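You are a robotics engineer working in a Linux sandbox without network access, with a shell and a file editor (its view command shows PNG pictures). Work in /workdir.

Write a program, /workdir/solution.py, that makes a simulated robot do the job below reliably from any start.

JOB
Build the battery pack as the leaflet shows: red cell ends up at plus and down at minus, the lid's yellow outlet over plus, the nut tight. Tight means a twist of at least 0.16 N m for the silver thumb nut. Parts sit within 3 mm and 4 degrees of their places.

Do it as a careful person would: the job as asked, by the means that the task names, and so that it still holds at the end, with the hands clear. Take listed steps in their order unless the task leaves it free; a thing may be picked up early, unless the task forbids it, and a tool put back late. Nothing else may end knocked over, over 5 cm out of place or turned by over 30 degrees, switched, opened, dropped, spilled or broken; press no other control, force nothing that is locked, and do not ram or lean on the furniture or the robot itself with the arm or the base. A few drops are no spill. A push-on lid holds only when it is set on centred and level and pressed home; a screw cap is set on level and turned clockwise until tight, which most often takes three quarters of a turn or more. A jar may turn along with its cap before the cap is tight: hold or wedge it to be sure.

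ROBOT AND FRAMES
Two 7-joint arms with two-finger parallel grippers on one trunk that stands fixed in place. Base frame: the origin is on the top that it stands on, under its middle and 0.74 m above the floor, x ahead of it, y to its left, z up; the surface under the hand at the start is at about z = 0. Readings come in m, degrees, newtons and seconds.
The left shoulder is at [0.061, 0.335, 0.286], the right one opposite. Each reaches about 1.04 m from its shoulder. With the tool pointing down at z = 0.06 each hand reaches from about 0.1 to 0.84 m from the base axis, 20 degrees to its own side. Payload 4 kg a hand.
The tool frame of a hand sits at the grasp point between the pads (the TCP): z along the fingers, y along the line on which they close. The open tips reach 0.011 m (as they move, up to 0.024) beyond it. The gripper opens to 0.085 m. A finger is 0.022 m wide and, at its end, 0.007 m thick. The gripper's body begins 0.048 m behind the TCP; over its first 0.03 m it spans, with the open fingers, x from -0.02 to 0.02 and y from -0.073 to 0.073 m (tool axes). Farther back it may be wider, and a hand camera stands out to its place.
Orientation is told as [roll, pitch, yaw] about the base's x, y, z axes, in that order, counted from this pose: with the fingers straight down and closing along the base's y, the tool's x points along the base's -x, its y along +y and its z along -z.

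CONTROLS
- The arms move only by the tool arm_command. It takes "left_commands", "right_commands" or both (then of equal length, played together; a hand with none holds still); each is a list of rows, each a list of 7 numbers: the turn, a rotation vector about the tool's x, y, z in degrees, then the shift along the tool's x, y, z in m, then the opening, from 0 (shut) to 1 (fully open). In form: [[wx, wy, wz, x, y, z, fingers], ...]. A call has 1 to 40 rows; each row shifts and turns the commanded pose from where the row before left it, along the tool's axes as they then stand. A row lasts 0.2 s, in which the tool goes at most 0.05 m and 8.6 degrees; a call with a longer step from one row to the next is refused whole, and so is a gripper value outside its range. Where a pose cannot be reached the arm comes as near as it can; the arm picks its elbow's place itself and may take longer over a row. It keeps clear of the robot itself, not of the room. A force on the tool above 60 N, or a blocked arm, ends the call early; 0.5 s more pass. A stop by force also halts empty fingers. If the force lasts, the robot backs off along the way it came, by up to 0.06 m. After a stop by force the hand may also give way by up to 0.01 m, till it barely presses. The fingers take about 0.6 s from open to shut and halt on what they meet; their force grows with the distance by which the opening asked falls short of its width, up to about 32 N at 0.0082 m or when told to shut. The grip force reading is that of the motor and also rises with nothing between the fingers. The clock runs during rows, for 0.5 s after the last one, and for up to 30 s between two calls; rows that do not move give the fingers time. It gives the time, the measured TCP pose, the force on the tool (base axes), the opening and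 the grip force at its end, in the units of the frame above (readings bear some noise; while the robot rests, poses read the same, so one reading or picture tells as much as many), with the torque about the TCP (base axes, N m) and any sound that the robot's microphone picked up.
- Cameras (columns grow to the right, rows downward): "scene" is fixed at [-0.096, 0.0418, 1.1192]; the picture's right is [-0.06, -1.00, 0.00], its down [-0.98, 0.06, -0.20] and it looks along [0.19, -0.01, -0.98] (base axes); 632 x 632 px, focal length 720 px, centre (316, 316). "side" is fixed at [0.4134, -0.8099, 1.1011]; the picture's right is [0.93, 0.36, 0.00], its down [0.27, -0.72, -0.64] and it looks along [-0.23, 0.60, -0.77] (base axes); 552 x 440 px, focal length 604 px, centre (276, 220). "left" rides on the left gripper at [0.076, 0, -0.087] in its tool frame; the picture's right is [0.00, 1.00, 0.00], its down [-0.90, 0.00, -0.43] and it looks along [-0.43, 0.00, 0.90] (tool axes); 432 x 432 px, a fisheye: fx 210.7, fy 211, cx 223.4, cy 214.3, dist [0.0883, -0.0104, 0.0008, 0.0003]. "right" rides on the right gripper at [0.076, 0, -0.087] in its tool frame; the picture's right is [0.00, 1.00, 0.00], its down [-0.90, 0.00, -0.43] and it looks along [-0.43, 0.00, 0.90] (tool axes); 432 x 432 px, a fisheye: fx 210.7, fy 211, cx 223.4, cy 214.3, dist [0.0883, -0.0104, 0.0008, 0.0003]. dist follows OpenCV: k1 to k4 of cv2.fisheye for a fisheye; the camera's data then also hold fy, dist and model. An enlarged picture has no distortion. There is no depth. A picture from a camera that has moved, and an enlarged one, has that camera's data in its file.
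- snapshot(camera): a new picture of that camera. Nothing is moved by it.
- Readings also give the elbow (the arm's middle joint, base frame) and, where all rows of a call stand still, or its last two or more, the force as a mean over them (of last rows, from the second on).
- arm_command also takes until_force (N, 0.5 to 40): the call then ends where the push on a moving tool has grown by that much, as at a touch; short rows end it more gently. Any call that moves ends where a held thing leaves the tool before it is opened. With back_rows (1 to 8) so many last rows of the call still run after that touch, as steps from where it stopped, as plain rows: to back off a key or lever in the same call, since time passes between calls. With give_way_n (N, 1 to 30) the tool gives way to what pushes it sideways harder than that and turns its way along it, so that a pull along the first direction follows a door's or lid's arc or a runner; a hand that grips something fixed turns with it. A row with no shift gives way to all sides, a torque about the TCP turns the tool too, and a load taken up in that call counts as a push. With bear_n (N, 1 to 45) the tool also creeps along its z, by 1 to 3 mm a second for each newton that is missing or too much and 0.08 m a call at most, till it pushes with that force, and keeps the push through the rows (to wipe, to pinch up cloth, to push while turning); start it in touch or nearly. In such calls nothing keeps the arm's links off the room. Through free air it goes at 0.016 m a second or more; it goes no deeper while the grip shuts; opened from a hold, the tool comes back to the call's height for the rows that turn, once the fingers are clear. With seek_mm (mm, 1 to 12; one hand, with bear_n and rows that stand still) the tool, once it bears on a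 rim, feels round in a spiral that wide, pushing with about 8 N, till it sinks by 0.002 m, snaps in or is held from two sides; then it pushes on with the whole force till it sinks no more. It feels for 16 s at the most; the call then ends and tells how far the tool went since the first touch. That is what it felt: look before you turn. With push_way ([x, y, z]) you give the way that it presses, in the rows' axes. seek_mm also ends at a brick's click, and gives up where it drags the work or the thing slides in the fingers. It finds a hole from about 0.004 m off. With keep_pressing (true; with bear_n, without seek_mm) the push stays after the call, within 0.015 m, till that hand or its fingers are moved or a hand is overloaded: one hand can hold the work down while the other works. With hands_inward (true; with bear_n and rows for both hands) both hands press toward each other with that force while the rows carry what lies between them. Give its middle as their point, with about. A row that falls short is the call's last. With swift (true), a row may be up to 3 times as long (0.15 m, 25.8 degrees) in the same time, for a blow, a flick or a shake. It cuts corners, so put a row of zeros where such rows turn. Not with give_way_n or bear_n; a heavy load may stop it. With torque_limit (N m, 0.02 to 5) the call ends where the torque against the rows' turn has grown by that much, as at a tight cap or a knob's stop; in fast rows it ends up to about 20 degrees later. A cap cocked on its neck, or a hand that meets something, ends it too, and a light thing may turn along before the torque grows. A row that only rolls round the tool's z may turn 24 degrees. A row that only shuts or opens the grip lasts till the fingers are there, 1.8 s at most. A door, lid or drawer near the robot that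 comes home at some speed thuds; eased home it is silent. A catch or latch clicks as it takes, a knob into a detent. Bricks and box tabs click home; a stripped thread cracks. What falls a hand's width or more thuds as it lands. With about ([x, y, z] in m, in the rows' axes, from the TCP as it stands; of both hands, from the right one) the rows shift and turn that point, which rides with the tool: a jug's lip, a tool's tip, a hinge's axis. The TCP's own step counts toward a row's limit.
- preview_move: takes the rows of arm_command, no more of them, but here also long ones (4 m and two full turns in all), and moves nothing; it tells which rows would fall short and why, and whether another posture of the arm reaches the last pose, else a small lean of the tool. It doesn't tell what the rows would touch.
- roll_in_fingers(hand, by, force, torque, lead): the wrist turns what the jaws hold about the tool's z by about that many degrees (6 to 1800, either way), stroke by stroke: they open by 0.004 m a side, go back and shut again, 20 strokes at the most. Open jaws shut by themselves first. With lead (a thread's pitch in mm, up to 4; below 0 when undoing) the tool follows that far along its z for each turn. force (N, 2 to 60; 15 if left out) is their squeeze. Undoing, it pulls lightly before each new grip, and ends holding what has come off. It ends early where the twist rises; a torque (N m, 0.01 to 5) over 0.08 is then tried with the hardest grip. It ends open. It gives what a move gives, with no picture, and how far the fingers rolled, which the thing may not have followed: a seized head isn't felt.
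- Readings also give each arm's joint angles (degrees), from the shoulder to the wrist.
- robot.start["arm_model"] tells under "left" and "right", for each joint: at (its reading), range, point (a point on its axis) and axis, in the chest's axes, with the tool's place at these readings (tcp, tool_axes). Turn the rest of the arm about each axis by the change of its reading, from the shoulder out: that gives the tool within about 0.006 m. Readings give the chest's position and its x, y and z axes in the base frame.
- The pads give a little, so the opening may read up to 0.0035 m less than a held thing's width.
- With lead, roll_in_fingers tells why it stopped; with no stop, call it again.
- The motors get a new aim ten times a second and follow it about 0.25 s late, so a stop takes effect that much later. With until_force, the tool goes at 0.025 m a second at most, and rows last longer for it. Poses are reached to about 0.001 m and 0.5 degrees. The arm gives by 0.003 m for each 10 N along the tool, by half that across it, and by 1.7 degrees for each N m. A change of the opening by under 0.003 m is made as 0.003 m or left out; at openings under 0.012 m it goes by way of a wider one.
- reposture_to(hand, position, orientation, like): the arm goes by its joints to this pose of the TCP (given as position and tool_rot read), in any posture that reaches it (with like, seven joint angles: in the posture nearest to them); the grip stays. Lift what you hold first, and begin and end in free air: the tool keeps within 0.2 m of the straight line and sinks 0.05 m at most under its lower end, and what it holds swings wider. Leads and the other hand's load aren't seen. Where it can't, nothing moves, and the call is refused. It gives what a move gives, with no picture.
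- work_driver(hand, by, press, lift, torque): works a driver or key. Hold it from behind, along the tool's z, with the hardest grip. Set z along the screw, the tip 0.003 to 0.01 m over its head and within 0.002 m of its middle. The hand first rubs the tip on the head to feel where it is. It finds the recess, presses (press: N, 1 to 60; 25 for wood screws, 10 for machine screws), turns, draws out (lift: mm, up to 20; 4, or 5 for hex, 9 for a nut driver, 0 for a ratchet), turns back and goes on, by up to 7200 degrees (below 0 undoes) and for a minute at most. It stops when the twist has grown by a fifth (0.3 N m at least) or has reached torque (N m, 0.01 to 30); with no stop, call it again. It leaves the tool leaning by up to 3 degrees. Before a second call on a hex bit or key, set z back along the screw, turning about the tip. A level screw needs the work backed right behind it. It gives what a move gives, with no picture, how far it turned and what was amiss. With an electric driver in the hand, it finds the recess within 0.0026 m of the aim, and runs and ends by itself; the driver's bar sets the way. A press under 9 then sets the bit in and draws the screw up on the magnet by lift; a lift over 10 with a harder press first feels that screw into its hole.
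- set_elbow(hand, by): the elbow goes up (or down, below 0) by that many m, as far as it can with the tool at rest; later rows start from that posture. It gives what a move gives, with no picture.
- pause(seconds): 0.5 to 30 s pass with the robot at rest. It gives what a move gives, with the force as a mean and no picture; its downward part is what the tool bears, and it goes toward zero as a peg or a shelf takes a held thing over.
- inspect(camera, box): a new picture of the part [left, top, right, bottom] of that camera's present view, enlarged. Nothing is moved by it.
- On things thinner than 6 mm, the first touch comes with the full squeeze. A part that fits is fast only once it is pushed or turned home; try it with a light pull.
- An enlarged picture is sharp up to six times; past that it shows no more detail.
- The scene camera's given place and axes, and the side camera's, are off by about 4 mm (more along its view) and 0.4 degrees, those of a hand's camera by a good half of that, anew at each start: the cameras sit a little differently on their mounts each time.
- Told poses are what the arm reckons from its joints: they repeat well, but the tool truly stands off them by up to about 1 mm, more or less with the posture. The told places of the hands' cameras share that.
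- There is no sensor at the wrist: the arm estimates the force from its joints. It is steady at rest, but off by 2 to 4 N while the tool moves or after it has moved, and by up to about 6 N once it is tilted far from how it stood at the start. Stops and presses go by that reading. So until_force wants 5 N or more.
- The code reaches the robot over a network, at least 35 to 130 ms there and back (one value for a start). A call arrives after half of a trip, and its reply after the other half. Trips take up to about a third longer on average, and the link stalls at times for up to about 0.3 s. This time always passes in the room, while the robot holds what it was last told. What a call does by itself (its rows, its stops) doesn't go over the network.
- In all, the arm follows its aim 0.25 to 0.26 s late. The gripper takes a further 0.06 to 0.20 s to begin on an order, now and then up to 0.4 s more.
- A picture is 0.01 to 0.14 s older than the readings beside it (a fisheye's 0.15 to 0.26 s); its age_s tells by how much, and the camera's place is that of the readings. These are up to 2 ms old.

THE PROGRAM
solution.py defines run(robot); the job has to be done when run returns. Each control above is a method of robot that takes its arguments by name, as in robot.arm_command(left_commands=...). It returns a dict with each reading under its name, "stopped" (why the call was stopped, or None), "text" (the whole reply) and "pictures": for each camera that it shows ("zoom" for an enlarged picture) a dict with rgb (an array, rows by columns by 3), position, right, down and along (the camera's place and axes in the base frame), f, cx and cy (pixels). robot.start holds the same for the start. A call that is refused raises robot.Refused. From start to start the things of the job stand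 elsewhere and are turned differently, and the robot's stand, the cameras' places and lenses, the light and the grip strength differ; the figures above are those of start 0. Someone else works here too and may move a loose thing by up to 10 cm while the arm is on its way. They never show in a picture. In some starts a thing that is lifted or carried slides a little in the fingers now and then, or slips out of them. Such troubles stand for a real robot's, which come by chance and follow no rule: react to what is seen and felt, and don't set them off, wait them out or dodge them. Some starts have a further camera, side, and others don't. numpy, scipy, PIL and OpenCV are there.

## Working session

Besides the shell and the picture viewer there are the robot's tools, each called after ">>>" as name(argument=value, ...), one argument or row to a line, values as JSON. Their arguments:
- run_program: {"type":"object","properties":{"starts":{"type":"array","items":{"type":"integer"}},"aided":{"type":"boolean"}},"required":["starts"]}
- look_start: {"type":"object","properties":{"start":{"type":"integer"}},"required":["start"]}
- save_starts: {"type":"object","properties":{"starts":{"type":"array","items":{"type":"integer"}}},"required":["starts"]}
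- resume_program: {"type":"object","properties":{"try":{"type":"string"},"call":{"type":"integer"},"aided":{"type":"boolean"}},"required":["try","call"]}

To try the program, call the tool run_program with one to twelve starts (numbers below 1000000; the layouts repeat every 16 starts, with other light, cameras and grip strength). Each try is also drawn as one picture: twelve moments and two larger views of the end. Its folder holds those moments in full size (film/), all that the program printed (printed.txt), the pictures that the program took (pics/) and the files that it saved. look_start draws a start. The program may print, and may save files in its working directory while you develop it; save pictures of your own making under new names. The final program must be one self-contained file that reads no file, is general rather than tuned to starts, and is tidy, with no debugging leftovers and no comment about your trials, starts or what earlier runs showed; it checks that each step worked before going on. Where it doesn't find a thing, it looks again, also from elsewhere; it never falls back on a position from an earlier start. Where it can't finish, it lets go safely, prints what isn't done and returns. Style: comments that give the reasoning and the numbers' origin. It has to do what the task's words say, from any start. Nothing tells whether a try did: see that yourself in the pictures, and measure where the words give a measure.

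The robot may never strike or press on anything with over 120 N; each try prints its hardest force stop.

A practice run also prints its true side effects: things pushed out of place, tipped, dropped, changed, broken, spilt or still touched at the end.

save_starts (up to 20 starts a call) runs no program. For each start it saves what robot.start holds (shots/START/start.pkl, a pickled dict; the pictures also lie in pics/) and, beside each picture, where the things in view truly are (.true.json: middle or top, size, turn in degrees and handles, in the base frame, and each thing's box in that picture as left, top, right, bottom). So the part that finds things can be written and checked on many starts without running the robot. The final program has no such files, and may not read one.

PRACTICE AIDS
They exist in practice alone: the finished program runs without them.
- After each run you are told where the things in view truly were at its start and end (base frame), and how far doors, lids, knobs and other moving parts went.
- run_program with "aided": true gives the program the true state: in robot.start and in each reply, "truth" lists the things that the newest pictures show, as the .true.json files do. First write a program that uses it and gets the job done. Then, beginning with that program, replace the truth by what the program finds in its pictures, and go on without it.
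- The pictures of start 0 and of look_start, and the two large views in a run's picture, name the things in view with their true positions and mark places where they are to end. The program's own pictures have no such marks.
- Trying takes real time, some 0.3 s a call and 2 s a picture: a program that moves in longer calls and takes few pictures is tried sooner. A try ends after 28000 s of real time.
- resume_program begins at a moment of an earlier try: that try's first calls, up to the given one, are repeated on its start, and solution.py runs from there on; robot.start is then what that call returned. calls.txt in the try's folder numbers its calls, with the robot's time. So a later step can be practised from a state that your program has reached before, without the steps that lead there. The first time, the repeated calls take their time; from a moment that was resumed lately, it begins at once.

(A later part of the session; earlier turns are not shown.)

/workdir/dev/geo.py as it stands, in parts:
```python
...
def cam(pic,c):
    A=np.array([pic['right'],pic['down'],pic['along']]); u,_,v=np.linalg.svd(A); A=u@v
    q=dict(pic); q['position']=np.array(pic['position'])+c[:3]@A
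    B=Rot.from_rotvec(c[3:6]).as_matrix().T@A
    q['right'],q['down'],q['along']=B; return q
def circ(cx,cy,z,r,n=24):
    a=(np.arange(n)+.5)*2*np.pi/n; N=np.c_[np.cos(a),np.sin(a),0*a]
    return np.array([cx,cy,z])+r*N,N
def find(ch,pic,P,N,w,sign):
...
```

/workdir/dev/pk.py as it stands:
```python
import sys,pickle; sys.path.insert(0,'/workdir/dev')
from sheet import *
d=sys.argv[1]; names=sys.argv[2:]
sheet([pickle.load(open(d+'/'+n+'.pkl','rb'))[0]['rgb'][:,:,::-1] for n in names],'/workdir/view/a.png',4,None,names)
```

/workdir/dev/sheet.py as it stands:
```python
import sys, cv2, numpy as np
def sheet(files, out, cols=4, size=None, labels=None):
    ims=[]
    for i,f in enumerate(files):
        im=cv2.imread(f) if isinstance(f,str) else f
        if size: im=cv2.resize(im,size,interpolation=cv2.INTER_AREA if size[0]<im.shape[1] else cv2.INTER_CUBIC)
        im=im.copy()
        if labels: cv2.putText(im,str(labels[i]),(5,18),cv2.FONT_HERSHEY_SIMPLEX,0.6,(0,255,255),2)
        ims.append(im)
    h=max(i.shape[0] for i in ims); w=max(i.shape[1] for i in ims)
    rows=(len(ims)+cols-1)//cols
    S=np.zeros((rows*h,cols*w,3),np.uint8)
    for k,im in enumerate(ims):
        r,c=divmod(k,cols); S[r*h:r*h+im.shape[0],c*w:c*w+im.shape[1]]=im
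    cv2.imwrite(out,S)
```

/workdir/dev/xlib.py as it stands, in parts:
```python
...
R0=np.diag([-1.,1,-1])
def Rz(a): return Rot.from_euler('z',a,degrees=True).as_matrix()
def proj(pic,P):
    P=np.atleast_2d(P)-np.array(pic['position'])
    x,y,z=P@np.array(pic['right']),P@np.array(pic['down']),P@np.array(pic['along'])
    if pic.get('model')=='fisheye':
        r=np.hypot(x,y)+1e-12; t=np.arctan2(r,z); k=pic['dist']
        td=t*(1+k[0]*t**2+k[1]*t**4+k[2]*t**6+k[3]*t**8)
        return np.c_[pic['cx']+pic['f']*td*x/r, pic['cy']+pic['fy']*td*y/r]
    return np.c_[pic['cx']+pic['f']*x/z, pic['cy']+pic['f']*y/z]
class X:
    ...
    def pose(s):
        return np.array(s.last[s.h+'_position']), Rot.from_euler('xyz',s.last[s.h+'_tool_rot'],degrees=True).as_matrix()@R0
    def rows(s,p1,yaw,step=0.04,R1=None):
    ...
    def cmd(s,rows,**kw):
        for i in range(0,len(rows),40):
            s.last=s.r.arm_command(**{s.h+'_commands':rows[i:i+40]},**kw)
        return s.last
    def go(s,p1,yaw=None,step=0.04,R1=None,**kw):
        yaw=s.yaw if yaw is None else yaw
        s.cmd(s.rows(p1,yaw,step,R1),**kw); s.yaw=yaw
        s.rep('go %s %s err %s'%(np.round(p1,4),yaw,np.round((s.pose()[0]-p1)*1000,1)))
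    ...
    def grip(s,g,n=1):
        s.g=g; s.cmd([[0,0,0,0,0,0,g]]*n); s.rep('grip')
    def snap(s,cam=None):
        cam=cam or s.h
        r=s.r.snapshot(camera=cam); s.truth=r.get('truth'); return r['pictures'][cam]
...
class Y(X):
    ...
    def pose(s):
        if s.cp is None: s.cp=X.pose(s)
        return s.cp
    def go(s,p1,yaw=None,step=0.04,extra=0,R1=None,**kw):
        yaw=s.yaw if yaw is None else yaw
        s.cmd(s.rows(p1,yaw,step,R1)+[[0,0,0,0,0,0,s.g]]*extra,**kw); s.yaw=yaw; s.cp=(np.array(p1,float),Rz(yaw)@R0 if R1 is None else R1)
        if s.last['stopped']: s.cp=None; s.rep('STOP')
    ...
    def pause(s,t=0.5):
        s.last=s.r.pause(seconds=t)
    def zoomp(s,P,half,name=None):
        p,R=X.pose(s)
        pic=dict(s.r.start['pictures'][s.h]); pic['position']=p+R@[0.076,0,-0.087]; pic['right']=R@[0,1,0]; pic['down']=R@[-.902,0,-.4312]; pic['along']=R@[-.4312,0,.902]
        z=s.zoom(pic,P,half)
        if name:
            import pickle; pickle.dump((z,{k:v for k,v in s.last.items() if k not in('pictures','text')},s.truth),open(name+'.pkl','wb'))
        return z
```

View /workdir/view/a.png

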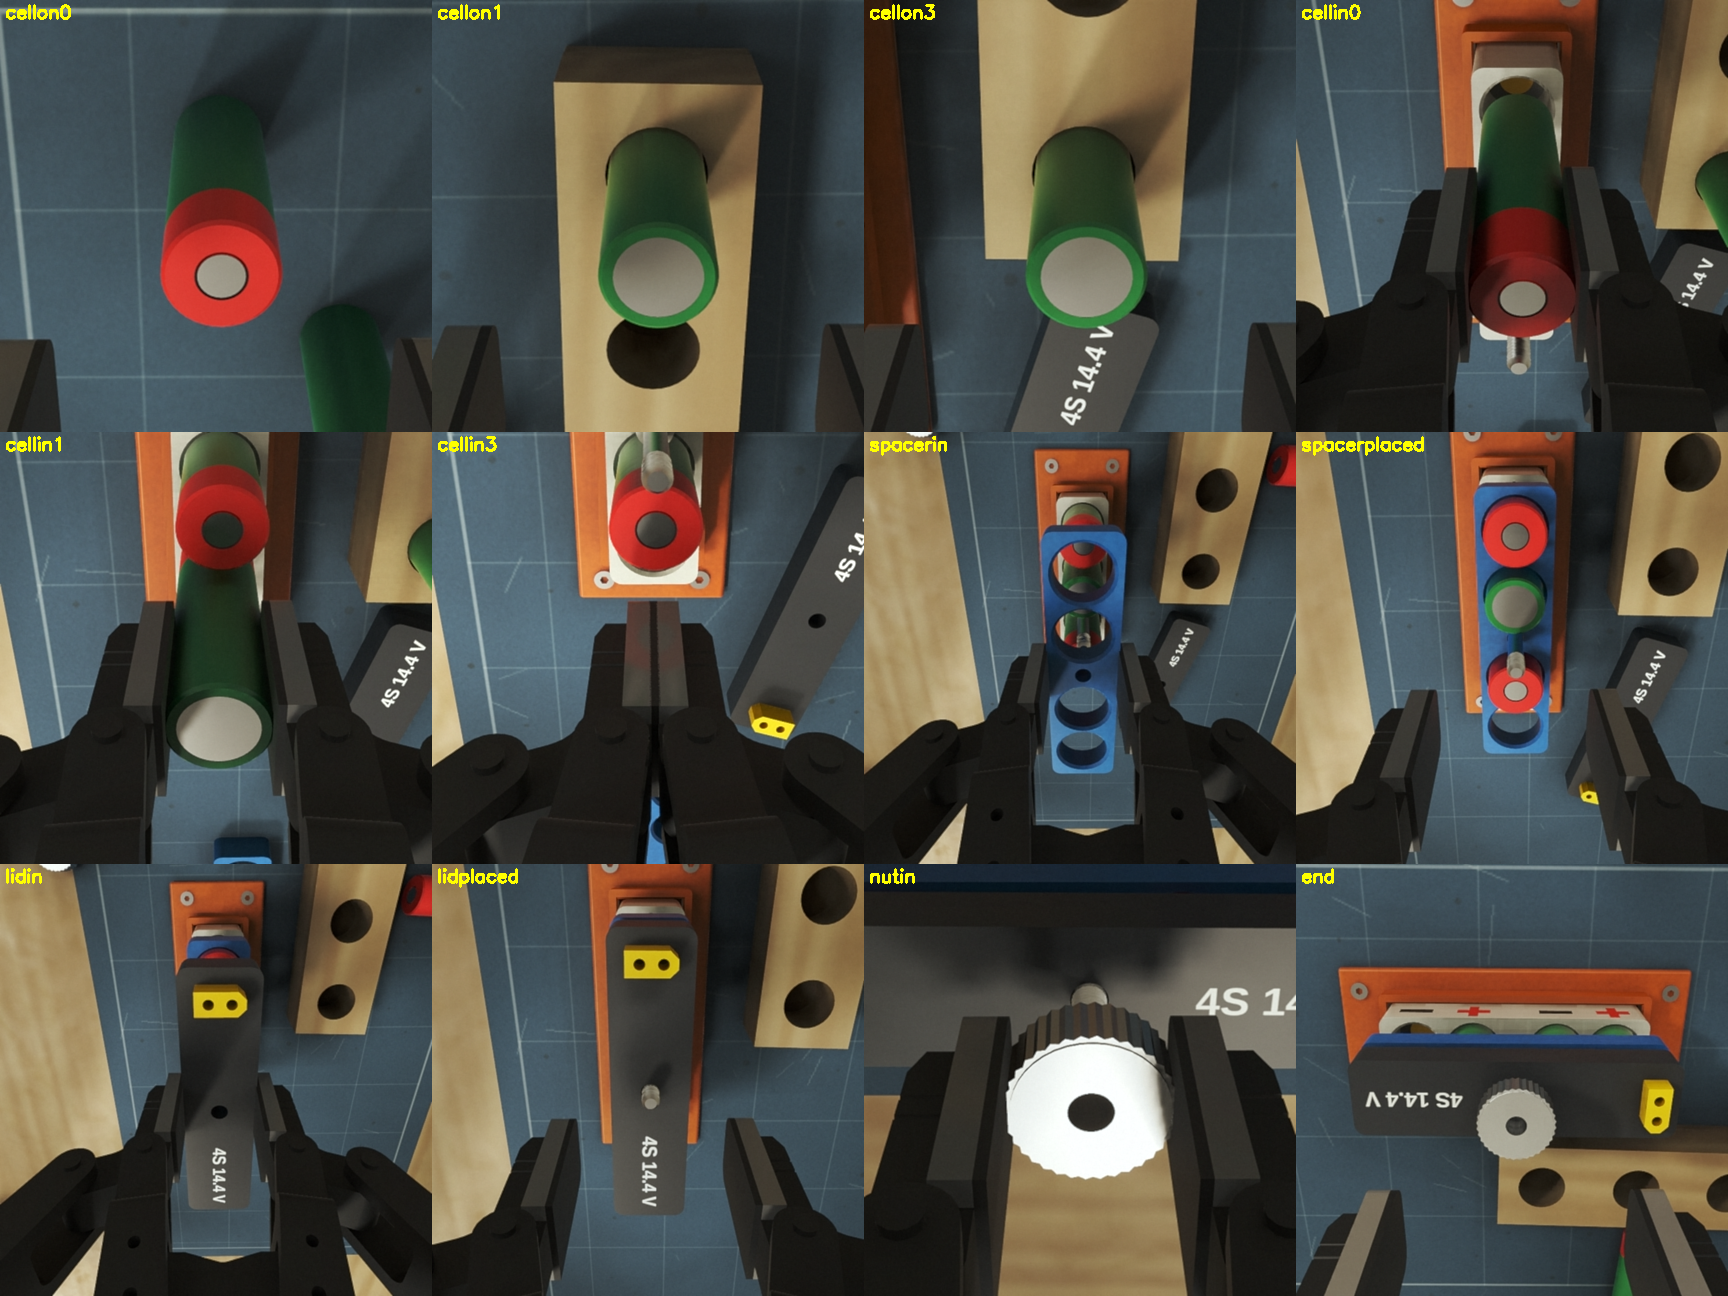

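```bash
cd /workdir
tail -9 runs/007_start5/calls.txt; cat > solution.py <<'E'
import sys; sys.path.insert(0,'/workdir/dev')
from xlib import *
def run(robot):
    x=Y(robot)
    def things(n):
        x.snap('scene'); return [(t['centre'],t['yaw'],t['foot_top_z']) for t in x.truth if t['name']==n]
    for i in range(4):
        r=robot.roll_in_fingers(hand='right',by=1800,force=20,torque=0.25,lead=1.0); x.last=r; x.cp=None
        print([l for l in r['text'].split('\n') if not l.startswith(('left','chest'))]); print(things('silver thumb nut'),things('black contact lid'))
        if r['stopped']: break
    print({k:v for k,v in r.items() if not k.startswith(('left','right','chest','text','truth'))})
E
```

```text
99 144.8 s arm_command
100 146.6 s arm_command
101 146.8 s inspect
102 148.3 s arm_command
103 148.4 s snapshot
104 212.4 s roll_in_fingers
105 212.5 s snapshot
106 214.2 s arm_command
107 214.3 s inspect
```

>>> resume_program(
  try="007_start5",
  call=104,
  aided=true,
)

```text
start 5: the program ran to its end; ended at 337 s after 6 calls; force stops 0; side effects: none; picture: runs/008_start5/film.png
truly, at the start (base frame, m): green cell middle [0.279, 0.223, 0.035], turned 145.0 degrees; green cell middle [0.374, 0.072, 0.041], turned 89.0 degrees; green cell middle [0.311, 0.166, 0.035], turned 104.0 degrees; green cell middle [0.371, -0.066, 0.041], turned 89.0 degrees; blue cell spacer middle [0.311, -0.299, 0.006], turned -89.0 degrees; black contact lid middle [0.361, -0.164, 0.011], turned 72.0 degrees; silver thumb nut middle [0.212, 0.018, 0.008], turned -73.0 degrees; leaflet middle [0.602, -0.206, 0.133], turned -84.0 degrees; white pack shell middle [0.299, -0.08, 0.049], turned -90.0 degrees; leaflet middle [0.588, 0.54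, 0.133], turned -90.0 degrees; wooden cell rack middle [0.373, 0.003, 0.015], turned -91.0 degrees; wound stator middle [0.279, 0.43, 0.016], turned -90.0 degrees
truly, at the end (base frame, m): green cell middle [0.299, -0.038, 0.043], turned 144.0 degrees; green cell middle [0.299, -0.063, 0.043], turned 88.0 degrees; green cell middle [0.299, -0.098, 0.043], turned 103.0 degrees; green cell middle [0.447, -0.01, 0.011], turned -93.0 degrees; blue cell spacer middle [0.299, -0.08, 0.062], turned -90.0 degrees; black contact lid middle [0.299, -0.081, 0.083], turned -90.0 degrees; silver thumb nut middle [0.299, -0.08, 0.094], turned -132.0 degrees; white pack shell middle [0.299, -0.08, 0.049], turned -90.0 degrees; wooden cell rack middle [0.372, 0.003, 0.015], turned -92.0 degrees; leaflet middle [0.605, -0.206, 0.133], turned -85.0 degrees; wound stator middle [0.279, 0.43, 0.016], turned -90.0 degrees; leaflet middle [0.588, 0.54, 0.133], turned -90.0 degrees
['time: 284.9', 'right_position: [0.2985, -0.0802, 0.1151]', 'right_tool_rot: [0.4, -0.4, 0.7]', 'right_wrist_force: [-2.0, -0.1, 0.1]', 'right_mean force: [-1.94, -0.16, 0.16]', 'right_wrist_torque: [0.11, -0.31, -0.16]', 'right_grip_width: 0.0376', 'right_grasp_force: 0.0', 'right_joint angles: [94.6, 37.0, 70.9, 123.4, -46.2, 52.5, -175.4]', 'right_elbow: [0.0491, -0.072, 0.618]', 'fingers rolled: 900.0', 'strokes: 6']
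[([0.299, -0.08, 0.095], -74.0, [0.087, 0.103])] [([0.299, -0.08, 0.083], -90.0, [0.072, 0.094])]
['time: 336.2', 'right_position: [0.2995, -0.0803, 0.1139]', 'right_tool_rot: [-0.7, 0.5, 179.4]', 'right_wrist_force: [-2.2, 0.2, -0.7]', 'right_mean force: [-2.19, 0.23, -0.79]', 'right_wrist_torque: [-0.09, -0.14, -0.25]', 'right_grip_width: 0.0376', 'right_grasp_force: 0.0', 'right_joint angles: [58.5, 21.9, 16.2, 122.6, -10.4, 36.0, -35.6]', 'right_elbow: [0.1479, -0.198, 0.6762]', 'fingers rolled: 399.0', 'strokes: 5', 'stopped: the twist at the wrist rose to the torque asked for']
[([0.299, -0.08, 0.094], -132.0, [0.086, 0.102])] [([0.299, -0.081, 0.083], -90.0, [0.072, 0.094])]
{'stopped': 'the twist at the wrist rose to the torque asked for', 'time': 336.2, 'fingers rolled': 399.0, 'strokes': 5, 'pictures': {}}
```

```bash
cd /workdir; cat > solution.py <<'E'
import sys; sys.path.insert(0,'/workdir/dev')
from xlib import *
def run(robot):
    x=Y(robot)
    def things(n):
        x.snap('scene'); return [(t['yaw'],t['foot_top_z']) for t in x.truth if t['name']==n]
    def T():
        v=[]
        for i in range(3): x.pause(0.5); v.append(x.last['right_wrist_torque'][2])
        return v
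    x.cmd([[0,0,0,0,0,0,.44]]*2); print('open',T())
    for rep in range(2):
        x.grip(0,3); print('shut',T(),things('silver thumb nut'))
        for i in range(7 if rep==0 else 8):
            r=x.cmd([[0,0,1.0 if rep==0 else 5,0,0,0,0]]); print(r['right_tool_rot'][2],T(),things('silver thumb nut'),r['stopped'],[l for l in r['text'].split('\n') if 'sound' in l or 'hear' in l])
        x.grip(0.44,3); print('open',T(),things('silver thumb nut'))
E
```

```text
(no output)
```

```bash
cd /workdir; tail -3 runs/008_start5/calls.txt
```

```text
108 336.2 s roll_in_fingers
109 336.3 s snapshot
110 336.5 s snapshot
```

>>> resume_program(
  try="008_start5",
  call=108,
  aided=true,
)

```text
start 5: the program ran to its end; ended at 427 s after 99 calls; force stops 0; side effects: none; picture: runs/009_start5/film.png
truly, at the start (base frame, m): green cell middle [0.279, 0.223, 0.035], turned 145.0 degrees; green cell middle [0.374, 0.072, 0.041], turned 89.0 degrees; green cell middle [0.311, 0.166, 0.035], turned 104.0 degrees; green cell middle [0.371, -0.066, 0.041], turned 89.0 degrees; blue cell spacer middle [0.311, -0.299, 0.006], turned -89.0 degrees; black contact lid middle [0.361, -0.164, 0.011], turned 72.0 degrees; silver thumb nut middle [0.212, 0.018, 0.008], turned -73.0 degrees; leaflet middle [0.602, -0.206, 0.133], turned -84.0 degrees; white pack shell middle [0.299, -0.08, 0.049], turned -90.0 degrees; leaflet middle [0.588, 0.54, 0.133], turned -90.0 degrees; wooden cell rack middle [0.373, 0.003, 0.015], turned -91.0 degrees; wound stator middle [0.279, 0.43, 0.016], turned -90.0 degrees
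truly, at the end (base frame, m): green cell middle [0.299, -0.038, 0.043], turned 145.0 degrees; green cell middle [0.299, -0.063, 0.043], turned 89.0 degrees; green cell middle [0.299, -0.098, 0.043], turned 104.0 degrees; green cell middle [0.447, -0.01, 0.011], turned -93.0 degrees; blue cell spacer middle [0.299, -0.08, 0.062], turned -90.0 degrees; black contact lid middle [0.299, -0.08, 0.083], turned -89.0 degrees; silver thumb nut middle [0.299, -0.08, 0.094], turned -148.0 degrees; white pack shell middle [0.299, -0.08, 0.049], turned -90.0 degrees; wooden cell rack middle [0.372, 0.003, 0.015], turned -92.0 degrees; leaflet middle [0.605, -0.206, 0.133], turned -85.0 degrees; wound stator middle [0.279, 0.43, 0.016], turned -90.0 degrees; leaflet middle [0.588, 0.54, 0.133], turned -90.0 degrees
open [-0.23, -0.23, -0.24]
grip t 342.1 [0.2993, -0.0803, 0.114] [-0.7, 0.5, 179.4] F [-2.3, 0.2, -0.5] T [-0.1, -0.17, -0.22] w 0.0244 24.2 q [58.5, 21.9, 16.2, 122.5, -10.4, 36.0, -35.6] 
shut [-0.2, -0.22, -0.21] [(-132.0, [0.086, 0.102])]
178.7 [-0.11, -0.19, -0.22] [(-133.0, [0.086, 0.102])] None []
177.8 [-0.13, -0.14, -0.14] [(-134.0, [0.086, 0.102])] None []
176.9 [-0.17, -0.2, -0.19] [(-135.0, [0.086, 0.102])] None []
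175.9 [-0.14, -0.17, -0.17] [(-136.0, [0.086, 0.102])] None []
175.1 [-0.13, -0.15, -0.17] [(-137.0, [0.086, 0.102])] None []
174.0 [-0.15, -0.18, -0.19] [(-138.0, [0.086, 0.102])] None []
172.8 [-0.15, -0.18, -0.18] [(-139.0, [0.086, 0.102])] None []
grip t 378.2 [0.2993, -0.0802, 0.114] [-0.6, 0.5, 172.5] F [-2.5, 0.2, 0.9] T [-0.07, -0.26, -0.3] w 0.0376 0.0 q [60.1, 22.0, 18.1, 122.6, -11.4, 36.1, -41.6] 
open [-0.3, -0.29, -0.29] [(-139.0, [0.086, 0.102])]
grip t 383.3 [0.2993, -0.0802, 0.114] [-0.6, 0.5, 172.5] F [-2.6, 0.3, 1.0] T [-0.09, -0.28, -0.26] w 0.0244 23.4 q [60.1, 22.0, 18.1, 122.6, -11.4, 36.1, -41.6] 
shut [-0.27, -0.29, -0.27] [(-139.0, [0.086, 0.102])]
168.0 [-0.1, -0.16, -0.17] [(-144.0, [0.086, 0.102])] None []
162.9 [-0.06, -0.11, -0.13] [(-145.0, [0.086, 0.102])] None []
157.8 [-0.02, -0.03, -0.03] [(-146.0, [0.086, 0.102])] None []
152.8 [-0.03, 0.0, -0.03] [(-146.0, [0.086, 0.102])] None []
147.7 [-0.17, -0.16, -0.15] [(-146.0, [0.086, 0.102])] None []
142.6 [-0.15, -0.13, -0.15] [(-146.0, [0.086, 0.102])] None []
137.9 [-0.15, -0.15, -0.18] [(-146.0, [0.086, 0.102])] None []
133.2 [0.0, -0.03, -0.06] [(-149.0, [0.086, 0.102])] None []
grip t 423.8 [0.2993, -0.0806, 0.1139] [-1.2, -0.3, 132.5] F [-0.6, -1.1, 0.0] T [0.19, -0.1, -0.21] w 0.0376 0.0 q [67.6, 22.7, 28.3, 123.2, -18.4, 36.8, -74.0] 
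open [-0.26, -0.22, -0.22] [(-148.0, [0.086, 0.102])]
```

```bash
cd /workdir
cat > solution.py <<'E'
import sys; sys.path.insert(0,'/workdir/dev')
from xlib import *
import pickle
def Ry(a): return Rot.from_euler('y',a,degrees=True).as_matrix()
def Rx(a): return Rot.from_euler('x',a,degrees=True).as_matrix()
def run(robot):
    L=Y(robot,'left'); x=Y(robot)
    def things(n):
        x.snap('scene'); return [t for t in x.truth if t['name']==n]
    def prev(pts):
        p,R=x.pose(); rows=[]
        for q,Q in pts:
            rows.append([float(v) for v in [*np.degrees(Rot.from_matrix(R.T@Q).as_rotvec()),*(R.T@(np.array(q)-p)),1]]); p,R=np.array(q),Q
        r=robot.preview_move(right_commands=rows); print([k for k in r if k not in('text','truth','pictures','stopped')],'|',r['text'])
    prev([([0.166,-0.164,0.18],R0),([0.166,-0.164,0.025],R0)])
    prev([([0.1,0.0,0.18],R0),([0.1,0.0,0.025],R0)])
    prev([([0.1,0.0,0.18],Rz(-170)@R0),([0.1,0.0,0.025],Rz(-170)@R0),([0.05,0.0,0.025],Rz(-170)@R0)])
    prev([([0.3,0.0,0.18],Rz(170)@R0)])
    prev([([0.45,0.25,0.3],R0)])
    prev([([0.3,-0.2,0.18],R0),([0.3,-0.2,-0.1],R0)])
    L.go([0.4,0.4,0.35]); x.last=L.last
    sp=robot.start['pictures']
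    for i,(yaw,g) in enumerate(((-90,1),(-180,0.5))):
        x.g=g; x.go([0.33,-0.12,0.2],yaw,extra=4)
        RL=Rx(-90)@Rz(90)@R0
        if i==0: L.go([0.33,0.25,0.25],R1=RL,extra=4)
        z=L.zoomp([0.33,-0.12,0.3],0.16,'hand%d'%i)
    L.go([0.3,0.3,0.2],R1=Rz(-45)@Rx(-60)@Rz(90)@R0,extra=4); L.zoomp([0,0,0.1],0.2,'pole')
    L.go([0.33,0.18,0.22],R1=RL,extra=4)
    for n,zz in (('blue cell spacer',0.0255),('black contact lid',0.0255),('silver thumb nut',0.029)):
        t=things(n)[0]; q=np.array(t['centre']); yaw=-(-t['yaw']%180)
        x.g=0.55; x.go([q[0],q[1],0.16],yaw); x.go([q[0],q[1],zz],yaw,step=0.025); x.grip(0)
        x.go([q[0],q[1],0.2],yaw,step=0.025); x.go([0.33,-0.03,0.25],-90)
        L.zoomp([0.33,-0.03,0.23],0.03 if 'nut' in n else 0.07,n.split()[-1]+'end')
        x.go([0.33,-0.03,0.25],-90,R1=Rx(70)@Rz(-90)@R0,extra=4)
        L.zoomp([0.33,-0.01,0.24],0.03 if 'nut' in n else 0.07,n.split()[-1]+'under')
        x.go([0.33,-0.03,0.25],-90); x.go([q[0],q[1],0.16],yaw); x.go([q[0],q[1],zz],yaw,step=0.025); x.grip(0.55); x.go([q[0],q[1],0.2],yaw)
    t=[t for t in things('green cell') if t['tilt']==180][-1]; q=np.array(t['centre'])
    x.go([q[0],q[1],0.16],-90); x.go([q[0],q[1],0.068],-90,step=0.025); x.grip(0)
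    x.go([q[0],q[1],0.2],-90,step=0.025); x.go([0.33,-0.03,0.35],-90,extra=3); L.zoomp([0.33,-0.03,0.32],0.045,'cellside')
    x.go([0.2,-0.08,0.2]);x.go([0.2,-0.08,0.075]); x.go([0.2,-0.08,0.055],step=0.005,until_force=6); x.grip(0.55); x.go([0.2,-0.08,0.2]); x.pause(3)
    print([(t['centre'],t['tilt']) for t in things('green cell')])
E
```

```text
(no output)
```

>>> run_program(
  starts=[21],
  aided=true,
)

```text
start 21: the program ran to its end; ended at 107 s after 71 calls; force stops 0; side effects: none; picture: runs/010_start21/film.png
truly, at the start (base frame, m): green cell middle [0.279, 0.223, 0.035], turned 145.0 degrees; green cell middle [0.374, 0.072, 0.041], turned 89.0 degrees; green cell middle [0.311, 0.166, 0.035], turned 105.0 degrees; green cell middle [0.371, -0.066, 0.041], turned 89.0 degrees; blue cell spacer middle [0.311, -0.299, 0.006], turned -89.0 degrees; black contact lid middle [0.361, -0.163, 0.011], turned 72.0 degrees; silver thumb nut middle [0.212, 0.018, 0.008], turned -73.0 degrees; leaflet middle [0.602, -0.206, 0.133], turned -84.0 degrees; wooden cell rack middle [0.373, 0.003, 0.015], turned -91.0 degrees; white pack shell middle [0.299, -0.08, 0.049], turned -90.0 degrees
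truly, at the end (base frame, m): green cell middle [0.279, 0.223, 0.035], turned 145.0 degrees; green cell middle [0.374, 0.072, 0.041], turned 88.0 degrees; green cell middle [0.311, 0.166, 0.035], turned 105.0 degrees; green cell middle [0.2, -0.08, 0.035], turned 89.0 degrees; blue cell spacer middle [0.311, -0.299, 0.006], turned -89.0 degrees; black contact lid middle [0.36, -0.163, 0.011], turned 72.0 degrees; silver thumb nut middle [0.212, 0.018, 0.008], turned -73.0 degrees; white pack shell middle [0.299, -0.08, 0.049], turned -90.0 degrees; wooden cell rack middle [0.372, 0.003, 0.015], turned -92.0 degrees; wound stator middle [0.279, 0.43, 0.016], turned -90.0 degrees; leaflet middle [0.602, -0.206, 0.133], turned -84.0 degrees
by [-11.0, 11.0, 0.0] degrees about the base axes)
['right hand would fall short'] | right hand would fall short: row 3 (row 3: the arm would meet the robot's body; short by 0.022 m and 0.0 degrees; no clear posture reaches the last pose from here; it does with the tool turned by [-25.0, 17.0, 0.0] degrees about the base axes)
['right hand would fall short'] | right hand would fall short: row 1 (row 1: joint 6, 7 at its end (1 is at the shoulder); short by 0.127 m and 65.0 degrees; another posture of the arm reaches the last pose)
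['right hand would fall short'] | right hand would fall short: row 1 (row 1: the arm would meet the other arm; short by 0.202 m and 0.0 degrees; no clear posture reaches the last pose from here)
['every row is in reach'] | every row is in reach
grip t 27.6 [0.3106, -0.2991, 0.0261] [-0.1, 0.1, -88.8] F [0.3, 0.9, 0.1] T [-0.17, 0.1, 0.1] w 0.0281 24.0 q [-1.5, 31.5, -10.7, 141.9, 37.5, 9.0, 46.4] 
grip t 42.8 [0.3107, -0.2991, 0.0257] [-0.1, 0.2, -88.9] F [-0.1, 0.6, -0.1] T [-0.1, -0.33, 0.07] w 0.0473 0.0 q [-3.3, 31.7, -12.8, 141.9, 42.3, 9.6, 41.5] 
grip t 49.8 [0.3601, -0.1626, 0.0262] [-0.1, -0.1, -108.0] F [-0.2, 0.9, -0.3] T [-0.23, -0.14, -0.02] w 0.0281 24.1 q [19.8, 35.6, -12.3, 125.4, 20.2, 21.0, 23.1] 
grip t 64.6 [0.3603, -0.1633, 0.0283] [0.1, 0.0, -107.7] F [-1.4, -0.2, -0.2] T [-0.04, -0.25, 0.14] w 0.0473 0.1 q [17.2, 35.7, -15.9, 125.5, 25.6, 21.8, 18.1] 
grip t 71.5 [0.2121, 0.0173, 0.0294] [0.0, 0.2, -73.1] F [-0.7, 0.3, 0.1] T [-0.18, -0.03, 0.1] w 0.0249 23.8 q [47.6, 39.7, -26.0, 118.7, 34.9, 29.0, 7.3] 
grip t 85.8 [0.2116, 0.0173, 0.0295] [0.1, 0.0, -73.2] F [0.3, 1.2, -0.8] T [-0.25, 0.0, 0.01] w 0.0473 0.0 q [47.6, 39.8, -26.4, 118.5, 35.5, 29.5, 6.6] 
grip t 91.9 [0.3708, -0.0662, 0.0686] [-0.1, 0.1, -89.8] F [-0.8, 0.8, -0.9] T [-0.24, -0.03, 0.09] w 0.0212 23.9 q [21.4, 36.6, -26.8, 111.7, 25.9, 37.6, 25.6] 
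STOP t 100.5 [0.1992, -0.0806, 0.0626] [-0.1, 0.0, -89.7] F [-0.8, 0.5, 1.5] T [-0.27, -0.04, -0.02] w 0.0212 24.1 q [39.9, 28.0, -26.8, 134.2, 31.6, 23.7, -3.1] stopped in row 4 (right hand): the force on the tool changed by as much as was asked; the commanded pose now lies on the row's line, as far along as the tool got
grip t 101.7 [0.1999, -0.0798, 0.0626] [-0.1, 0.0, -89.8] F [-0.6, 1.2, -0.2] T [-0.27, -0.15, -0.09] w 0.0473 0.0 q [39.8, 28.1, -26.9, 134.0, 31.6, 23.8, -3.0] 
[([0.279, 0.223, 0.035], 0), ([0.374, 0.072, 0.041], 180), ([0.311, 0.166, 0.035], 0), ([0.2, -0.08, 0.035], 180)]
```

```bash
cd /workdir; head -12 runs/010*/printed.txt | cut -c1-900; python3 dev/pk.py runs/010_start21 hand0 hand1 pole cellside spacerend spacerunder lidend lidunder nutend nutunder
```

```text
['right hand would fall short'] | right hand would fall short: row 2 (row 2: joint 4, 7 at its end (1 is at the shoulder); short by 0.078 m and 0.0 degrees; no clear posture reaches the last pose from here; it does with the tool turned by [-15.0, 0.0, 0.0] degrees about the base axes)
['right hand would fall short'] | right hand would fall short: row 2 (row 2: the arm would meet the robot's body; short by 0.034 m and 0.0 degrees; no clear posture reaches the last pose from here; it does with the tool turned by [-11.0, 11.0, 0.0] degrees about the base axes)
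['right hand would fall short'] | right hand would fall short: row 3 (row 3: the arm would meet the robot's body; short by 0.022 m and 0.0 degrees; no clear posture reaches the last pose from here; it does with the tool turned by [-25.0, 17.0, 0.0] degrees about the base axes)
['right hand would fall short'] | right hand would fall short: row 1 (row 1: joint 6, 7 at its end (1 is at the shoulder); short by 0.127 m and 65.0 degrees; another posture of the arm reaches the last pose)
['right hand would fall short'] | right hand would fall short: row 1 (row 1: the arm would meet the other arm; short by 0.202 m and 0.0 degrees; no clear posture reaches the last pose from here)
['every row is in reach'] | every row is in reach
grip t 27.6 [0.3106, -0.2991, 0.0261] [-0.1, 0.1, -88.8] F [0.3, 0.9, 0.1] T [-0.17, 0.1, 0.1] w 0.0281 24.0 q [-1.5, 31.5, -10.7, 141.9, 37.5, 9.0, 46.4] 
grip t 42.8 [0.3107, -0.2991, 0.0257] [-0.1, 0.2, -88.9] F [-0.1, 0.6, -0.1] T [-0.1, -0.33, 0.07] w 0.0473 0.0 q [-3.3, 31.7, -12.8, 141.9, 42.3, 9.6, 41.5] 
grip t 49.8 [0.3601, -0.1626, 0.0262] [-0.1, -0.1, -108.0] F [-0.2, 0.9, -0.3] T [-0.23, -0.14, -0.02] w 0.0281 24.1 q [19.8, 35.6, -12.3, 125.4, 20.2, 21.0, 23.1] 
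grip t 64.6 [0.3603, -0.1633, 0.0283] [0.1, 0.0, -107.7] F [-1.4, -0.2, -0.2] T [-0.04, -0.25, 0.14] w 0.0473 0.1 q [17.2, 35.7, -15.9, 125.5, 25.6, 21.8, 18.1] 
grip t 71.5 [0.2121, 0.0173, 0.0294] [0.0, 0.2, -73.1] F [-0.7, 0.3, 0.1] T [-0.18, -0.03, 0.1] w 0.0249 23.8 q [47.6, 39.7, -26.0, 118.7, 34.9, 29.0, 7.3] 
grip t 85.8 [0.2116, 0.0173, 0.0295] [0.1, 0.0, -73.2] F [0.3, 1.2, -0.8] T [-0.25, 0.0, 0.01] w 0.0473 0.0 q [47.6, 39.8, -26.4, 118.5, 35.5, 29.5, 6.6] 
```

View /workdir/view/a.png

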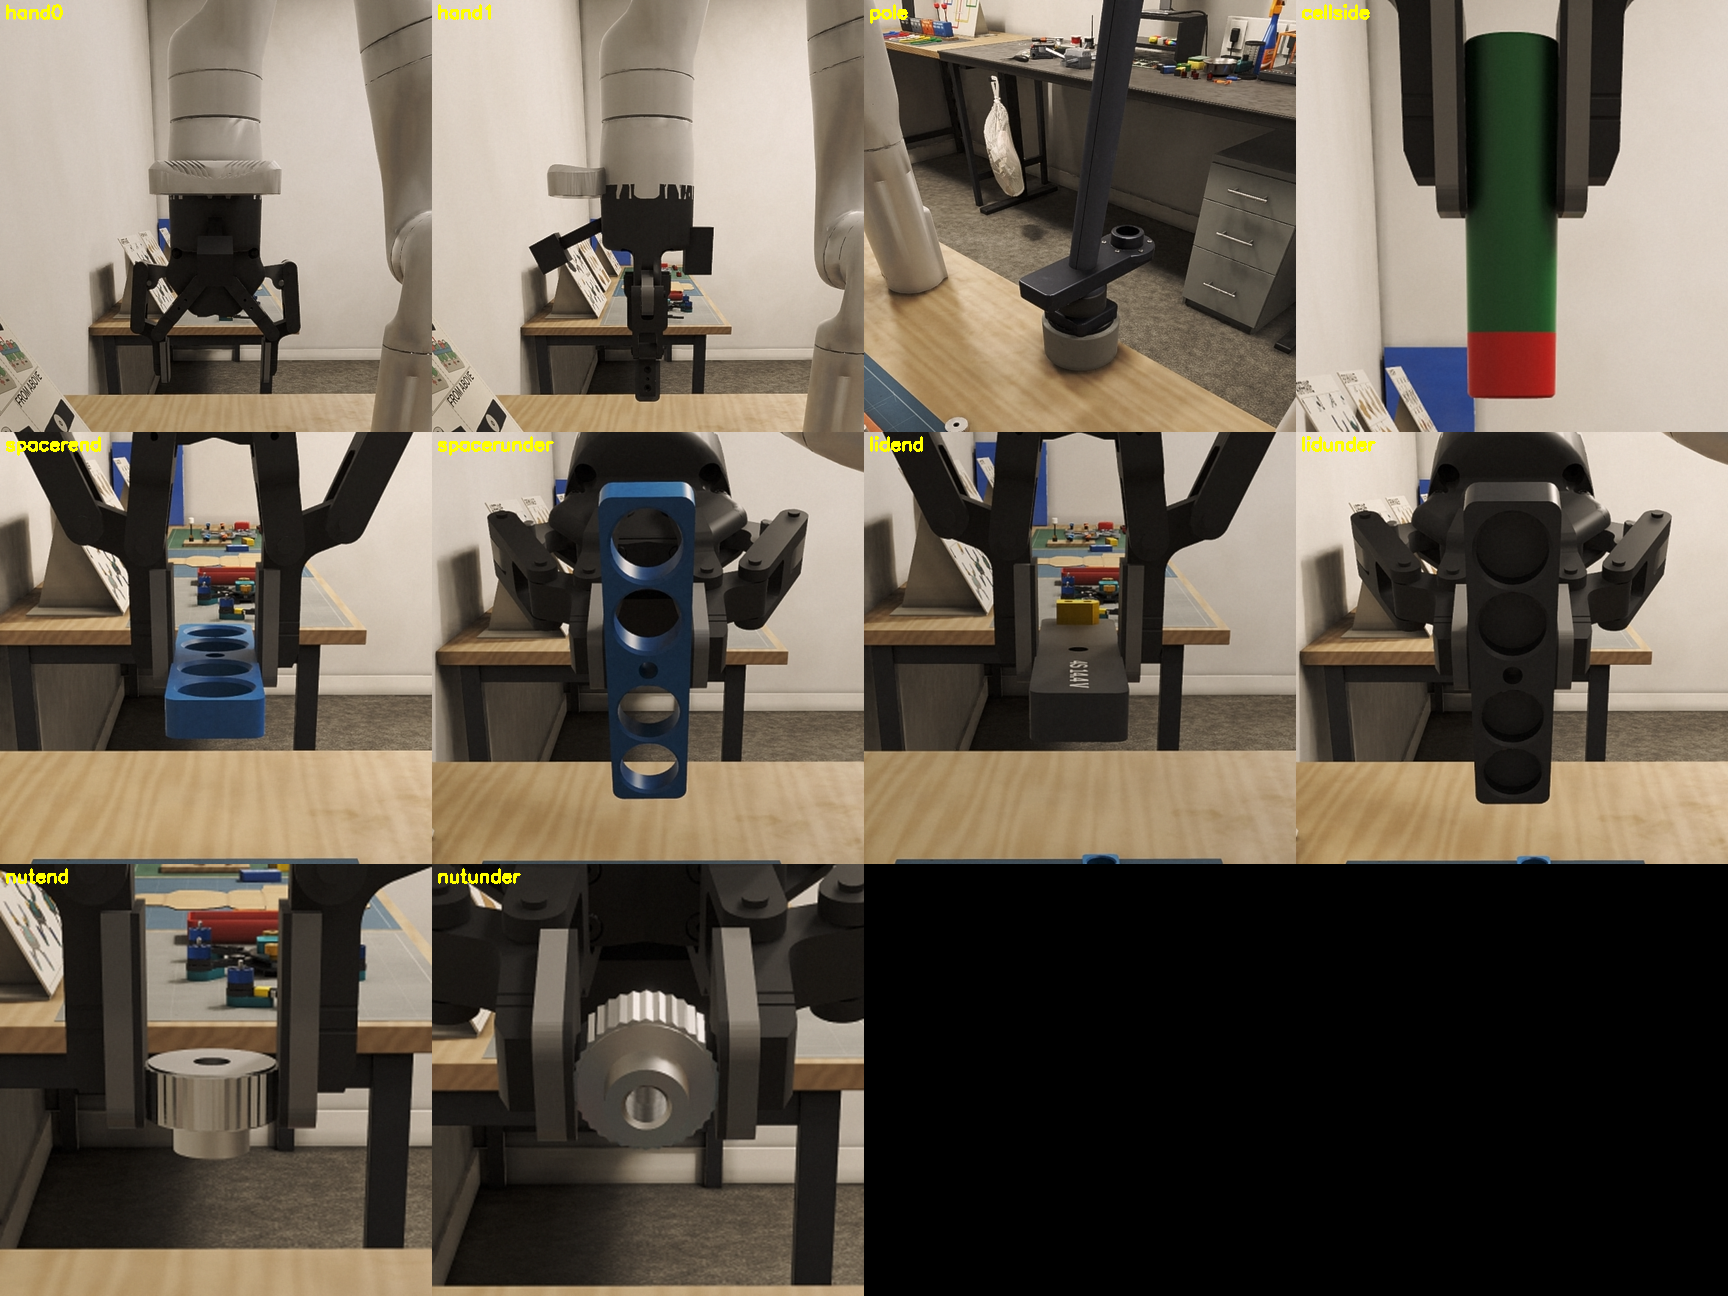

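```bash
cd /workdir; cat > dev/g3.py <<'E'
from geo import *
d='/workdir/runs/010_start21/'
ims=[]
for n,yaw in (('hand0',-90),('hand1',-180),('spacerend',-90)):
    z,l,_=pickle.load(open(d+n+'.pkl','rb')); p=np.array([0.33,-0.12,0.2]) if n[0]=='h' else np.array([0.33,-0.03,0.25])
    k=2; im=cv2.resize(z['rgb'][:,:,::-1],None,fx=k,fy=k,interpolation=cv2.INTER_CUBIC); im=(255*(im/255.)**.6).astype(np.uint8)
    st=20 if n[0]=='h' else 10
    for a in range(-120,121,st):
        for b in range(-40,301,st):
            u=(proj(z,p+[a/1000,0,b/1000])[0]+.5)*k-.5; cv2.circle(im,(int(u[0]),int(u[1])),2,(0,0,255) if a==0 or b%100==0 else (0,255,0),-1)
    ims.append(im[:,120:750] if n[0]=='h' else im[:,100:800])
cv2.imwrite('/workdir/view/a.png',np.hstack(ims))
# flat parts
for d in ('/workdir/runs/005_start7/','/workdir/runs/005_start13/'):
  x=pickle.load(open(d+'fit.pk','rb')); dz=0.034-x[2]; c=x[4:10].copy(); c[:3]+=-dz*np.array([0,-.4312,.902])
  for n,full,top,circs in (('spacer','blue cell spacer',.011,[(0,0,.0033),(.0175,0,.012),(-.0175,0,.012),(.042,0,.012),(-.042,0,.012)]),('lid','black contact lid',.014,[(0,0,.0033)]),('nut','silver thumb nut',.016,[(0,0,.0032),(0,0,.012)])):
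    D=[pickle.load(open(d+n+'%d.pkl'%y,'rb')) for y in (270,180,90)]
    t=[t for t in D[0][2] if t['name']==full][0]
    v=np.r_[t['centre'][:2],top,np.radians(t['yaw']),[r for _,_,r in circs]]
    def W(v):
        P,N=zip(*[circ(a,b,0,r) for (a,b,_),r in zip(circs,v[4:])]); P=np.vstack(P);N=np.vstack(N)
        R=Rz(np.degrees(v[3])); return P@R.T+v[:3],N@R.T
    for w in (8,5,3,2):
        obs=[]
        for z,_,_ in D:
            P,N=W(v); sg=np.ones((len(P),1))
            if n=='nut': sg[24:]=-1
            obs.append(find(gaussian_filter(z['rgb'].sum(2)/3.,.6),cam(z,c),P,N,w,sg))
        f=lambda v:np.concatenate([((proj(cam(z,c),W(v)[0])-uv)*nn).sum(1) for (z,_,_),(uv,nn,b) in zip(D,obs)])
        v=least_squares(f,v,loss='cauchy',f_scale=w/4,x_scale=.001).x
    print(n,t['centre'],np.round(v*1000,2),np.median(abs(f(v))))
    if n=='lid':
        for z,_,_ in D:
            q=cam(z,c); im=z['rgb'].astype(float); m=(im[...,1]>150)&(im[...,2]<.55*im[...,1]); 
            ys,xs=np.nonzero(m); r=np.c_[(xs-q['cx'])/q['f'],(ys-q['cy'])/q['f'],np.ones(len(xs))]@np.array([q['right'],q['down'],q['along']])
            P=q['position']+r*((.022-q['position'][2])/r[:,2])[:,None]; L=(P-[*t['centre'][:2],0])@Rz(t['yaw'])
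            print('  outlet',np.round(np.percentile(L[:,:2],[1,99],axis=0).T.ravel()*1000,1))
            m=(im.min(2)>200); ys,xs=np.nonzero(m); r=np.c_[(xs-q['cx'])/q['f'],(ys-q['cy'])/q['f'],np.ones(len(xs))]@np.array([q['right'],q['down'],q['along']])
            P=q['position']+r*((.014-q['position'][2])/r[:,2])[:,None]; L=(P-[*t['centre'][:2],0])@Rz(t['yaw']); L=L[(abs(L[:,0])<.056)&(abs(L[:,1])<.013)]
            if len(L): print('  text',np.round(np.percentile(L[:,:2],[1,99],axis=0).T.ravel()*1000,1))
E
cd dev; python3 g3.py
```

```text
spacer [0.21, -0.113, 0.006] [  209.7   -113.16    11.18 -1462.63     3.04    11.69    11.74    11.69
    11.83] 0.2472772831075038
lid [0.37, -0.142, 0.011] [  370.53  -142.75    14.86 -2855.79   206.  ] 0.7557212195520107
  outlet [-50.9 -41.2 -12.6   7.4]
  text [18.9 50.5 -3.2  1.8]
  outlet [-50.6 -43.2  -7.6   7.2]
  text [36.1 50.6 -3.5  1.3]
  outlet [-47.1 -46.8   7.6   7.7]
  text [19.2 50.8 -3.6  1.3]
nut [0.211, 0.05, 0.008] [ 211.18   49.19   15.54 1759.02   55.84  206.37] 1.5847125517877991
spacer [0.166, -0.164, 0.006] [  165.73  -163.42    10.81 -1756.19     3.06    11.86    11.86    11.87
    11.87] 0.276225337731913
lid [0.413, -0.225, 0.011] [ 414.33 -224.85   12.93 -491.51  149.06] 0.9463701866898369
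  outlet [-51.1 -40.1  -8.2   8.2]
  text [18.9 50.6 -1.8  3.2]
  outlet [-89.8 -40.3 -45.7   8.1]
  text [18.9 50.8 -2.2  3. ]
  outlet [-51.2 -42.9  -7.4   8.5]
  text [19.1 50.8 -1.9  3.3]
nut [0.23, 0.072, 0.008] [  230.76    71.52    16.11 -1602.9     17.19    64.25] 1.061908433723831
```

View /workdir/view/a.png

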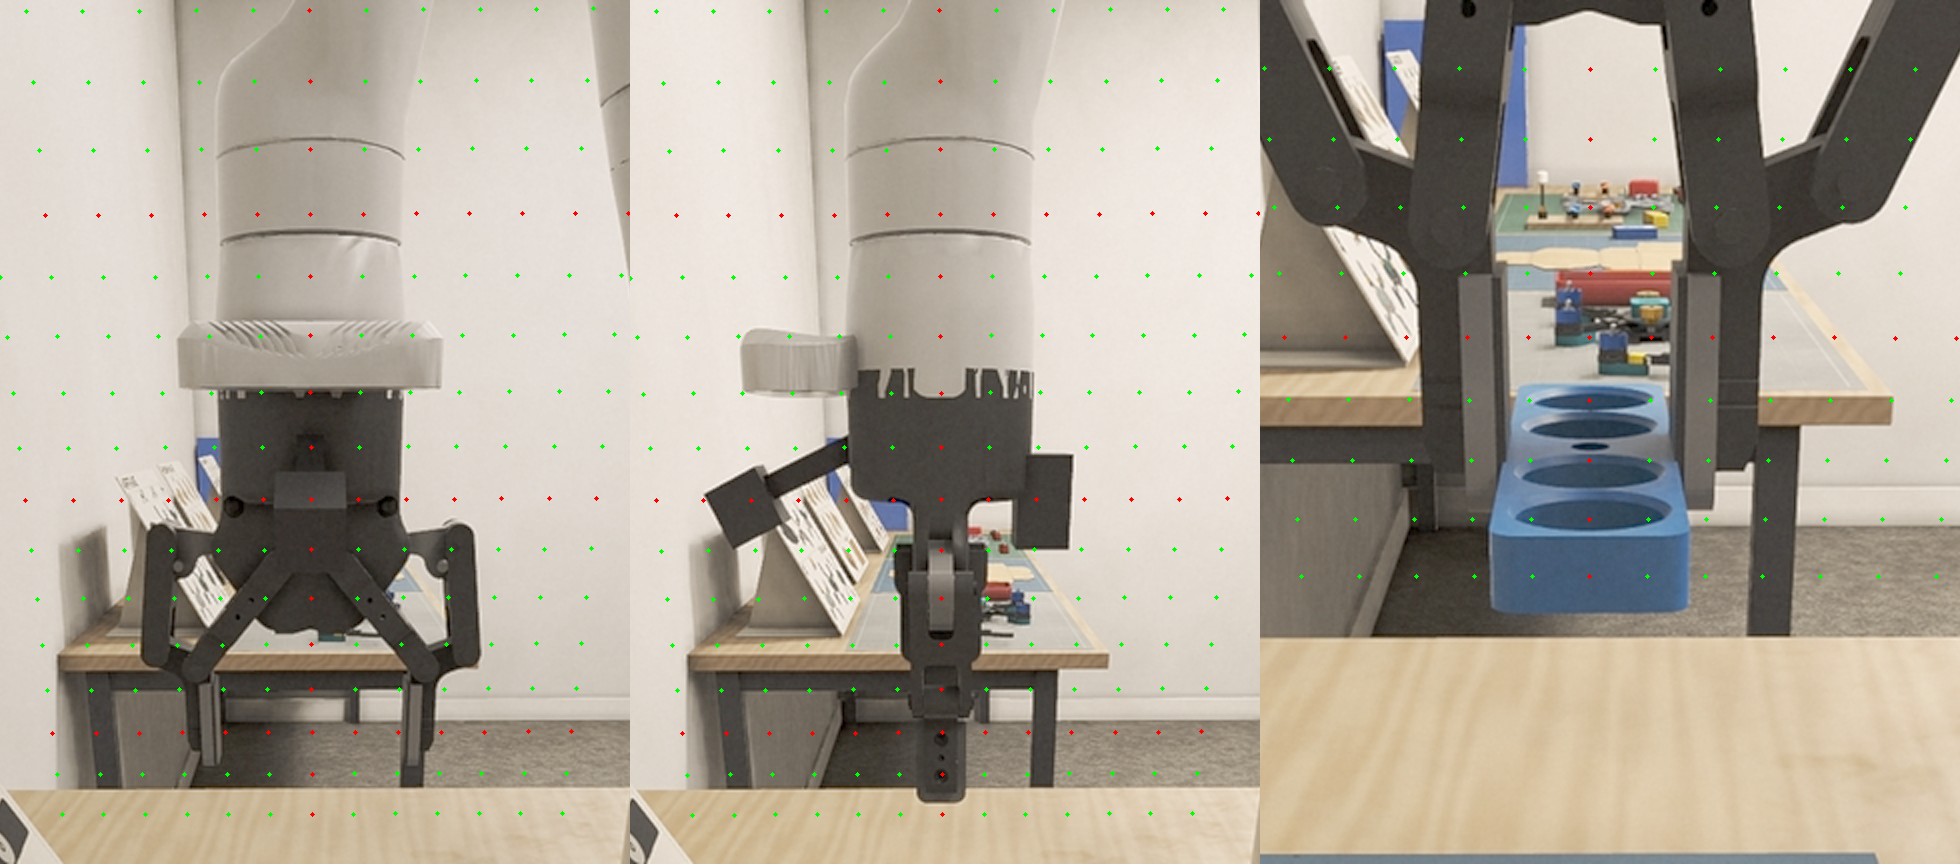

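```bash
cd /workdir
mkdir -p dev/src
```

```text
(no output)
```

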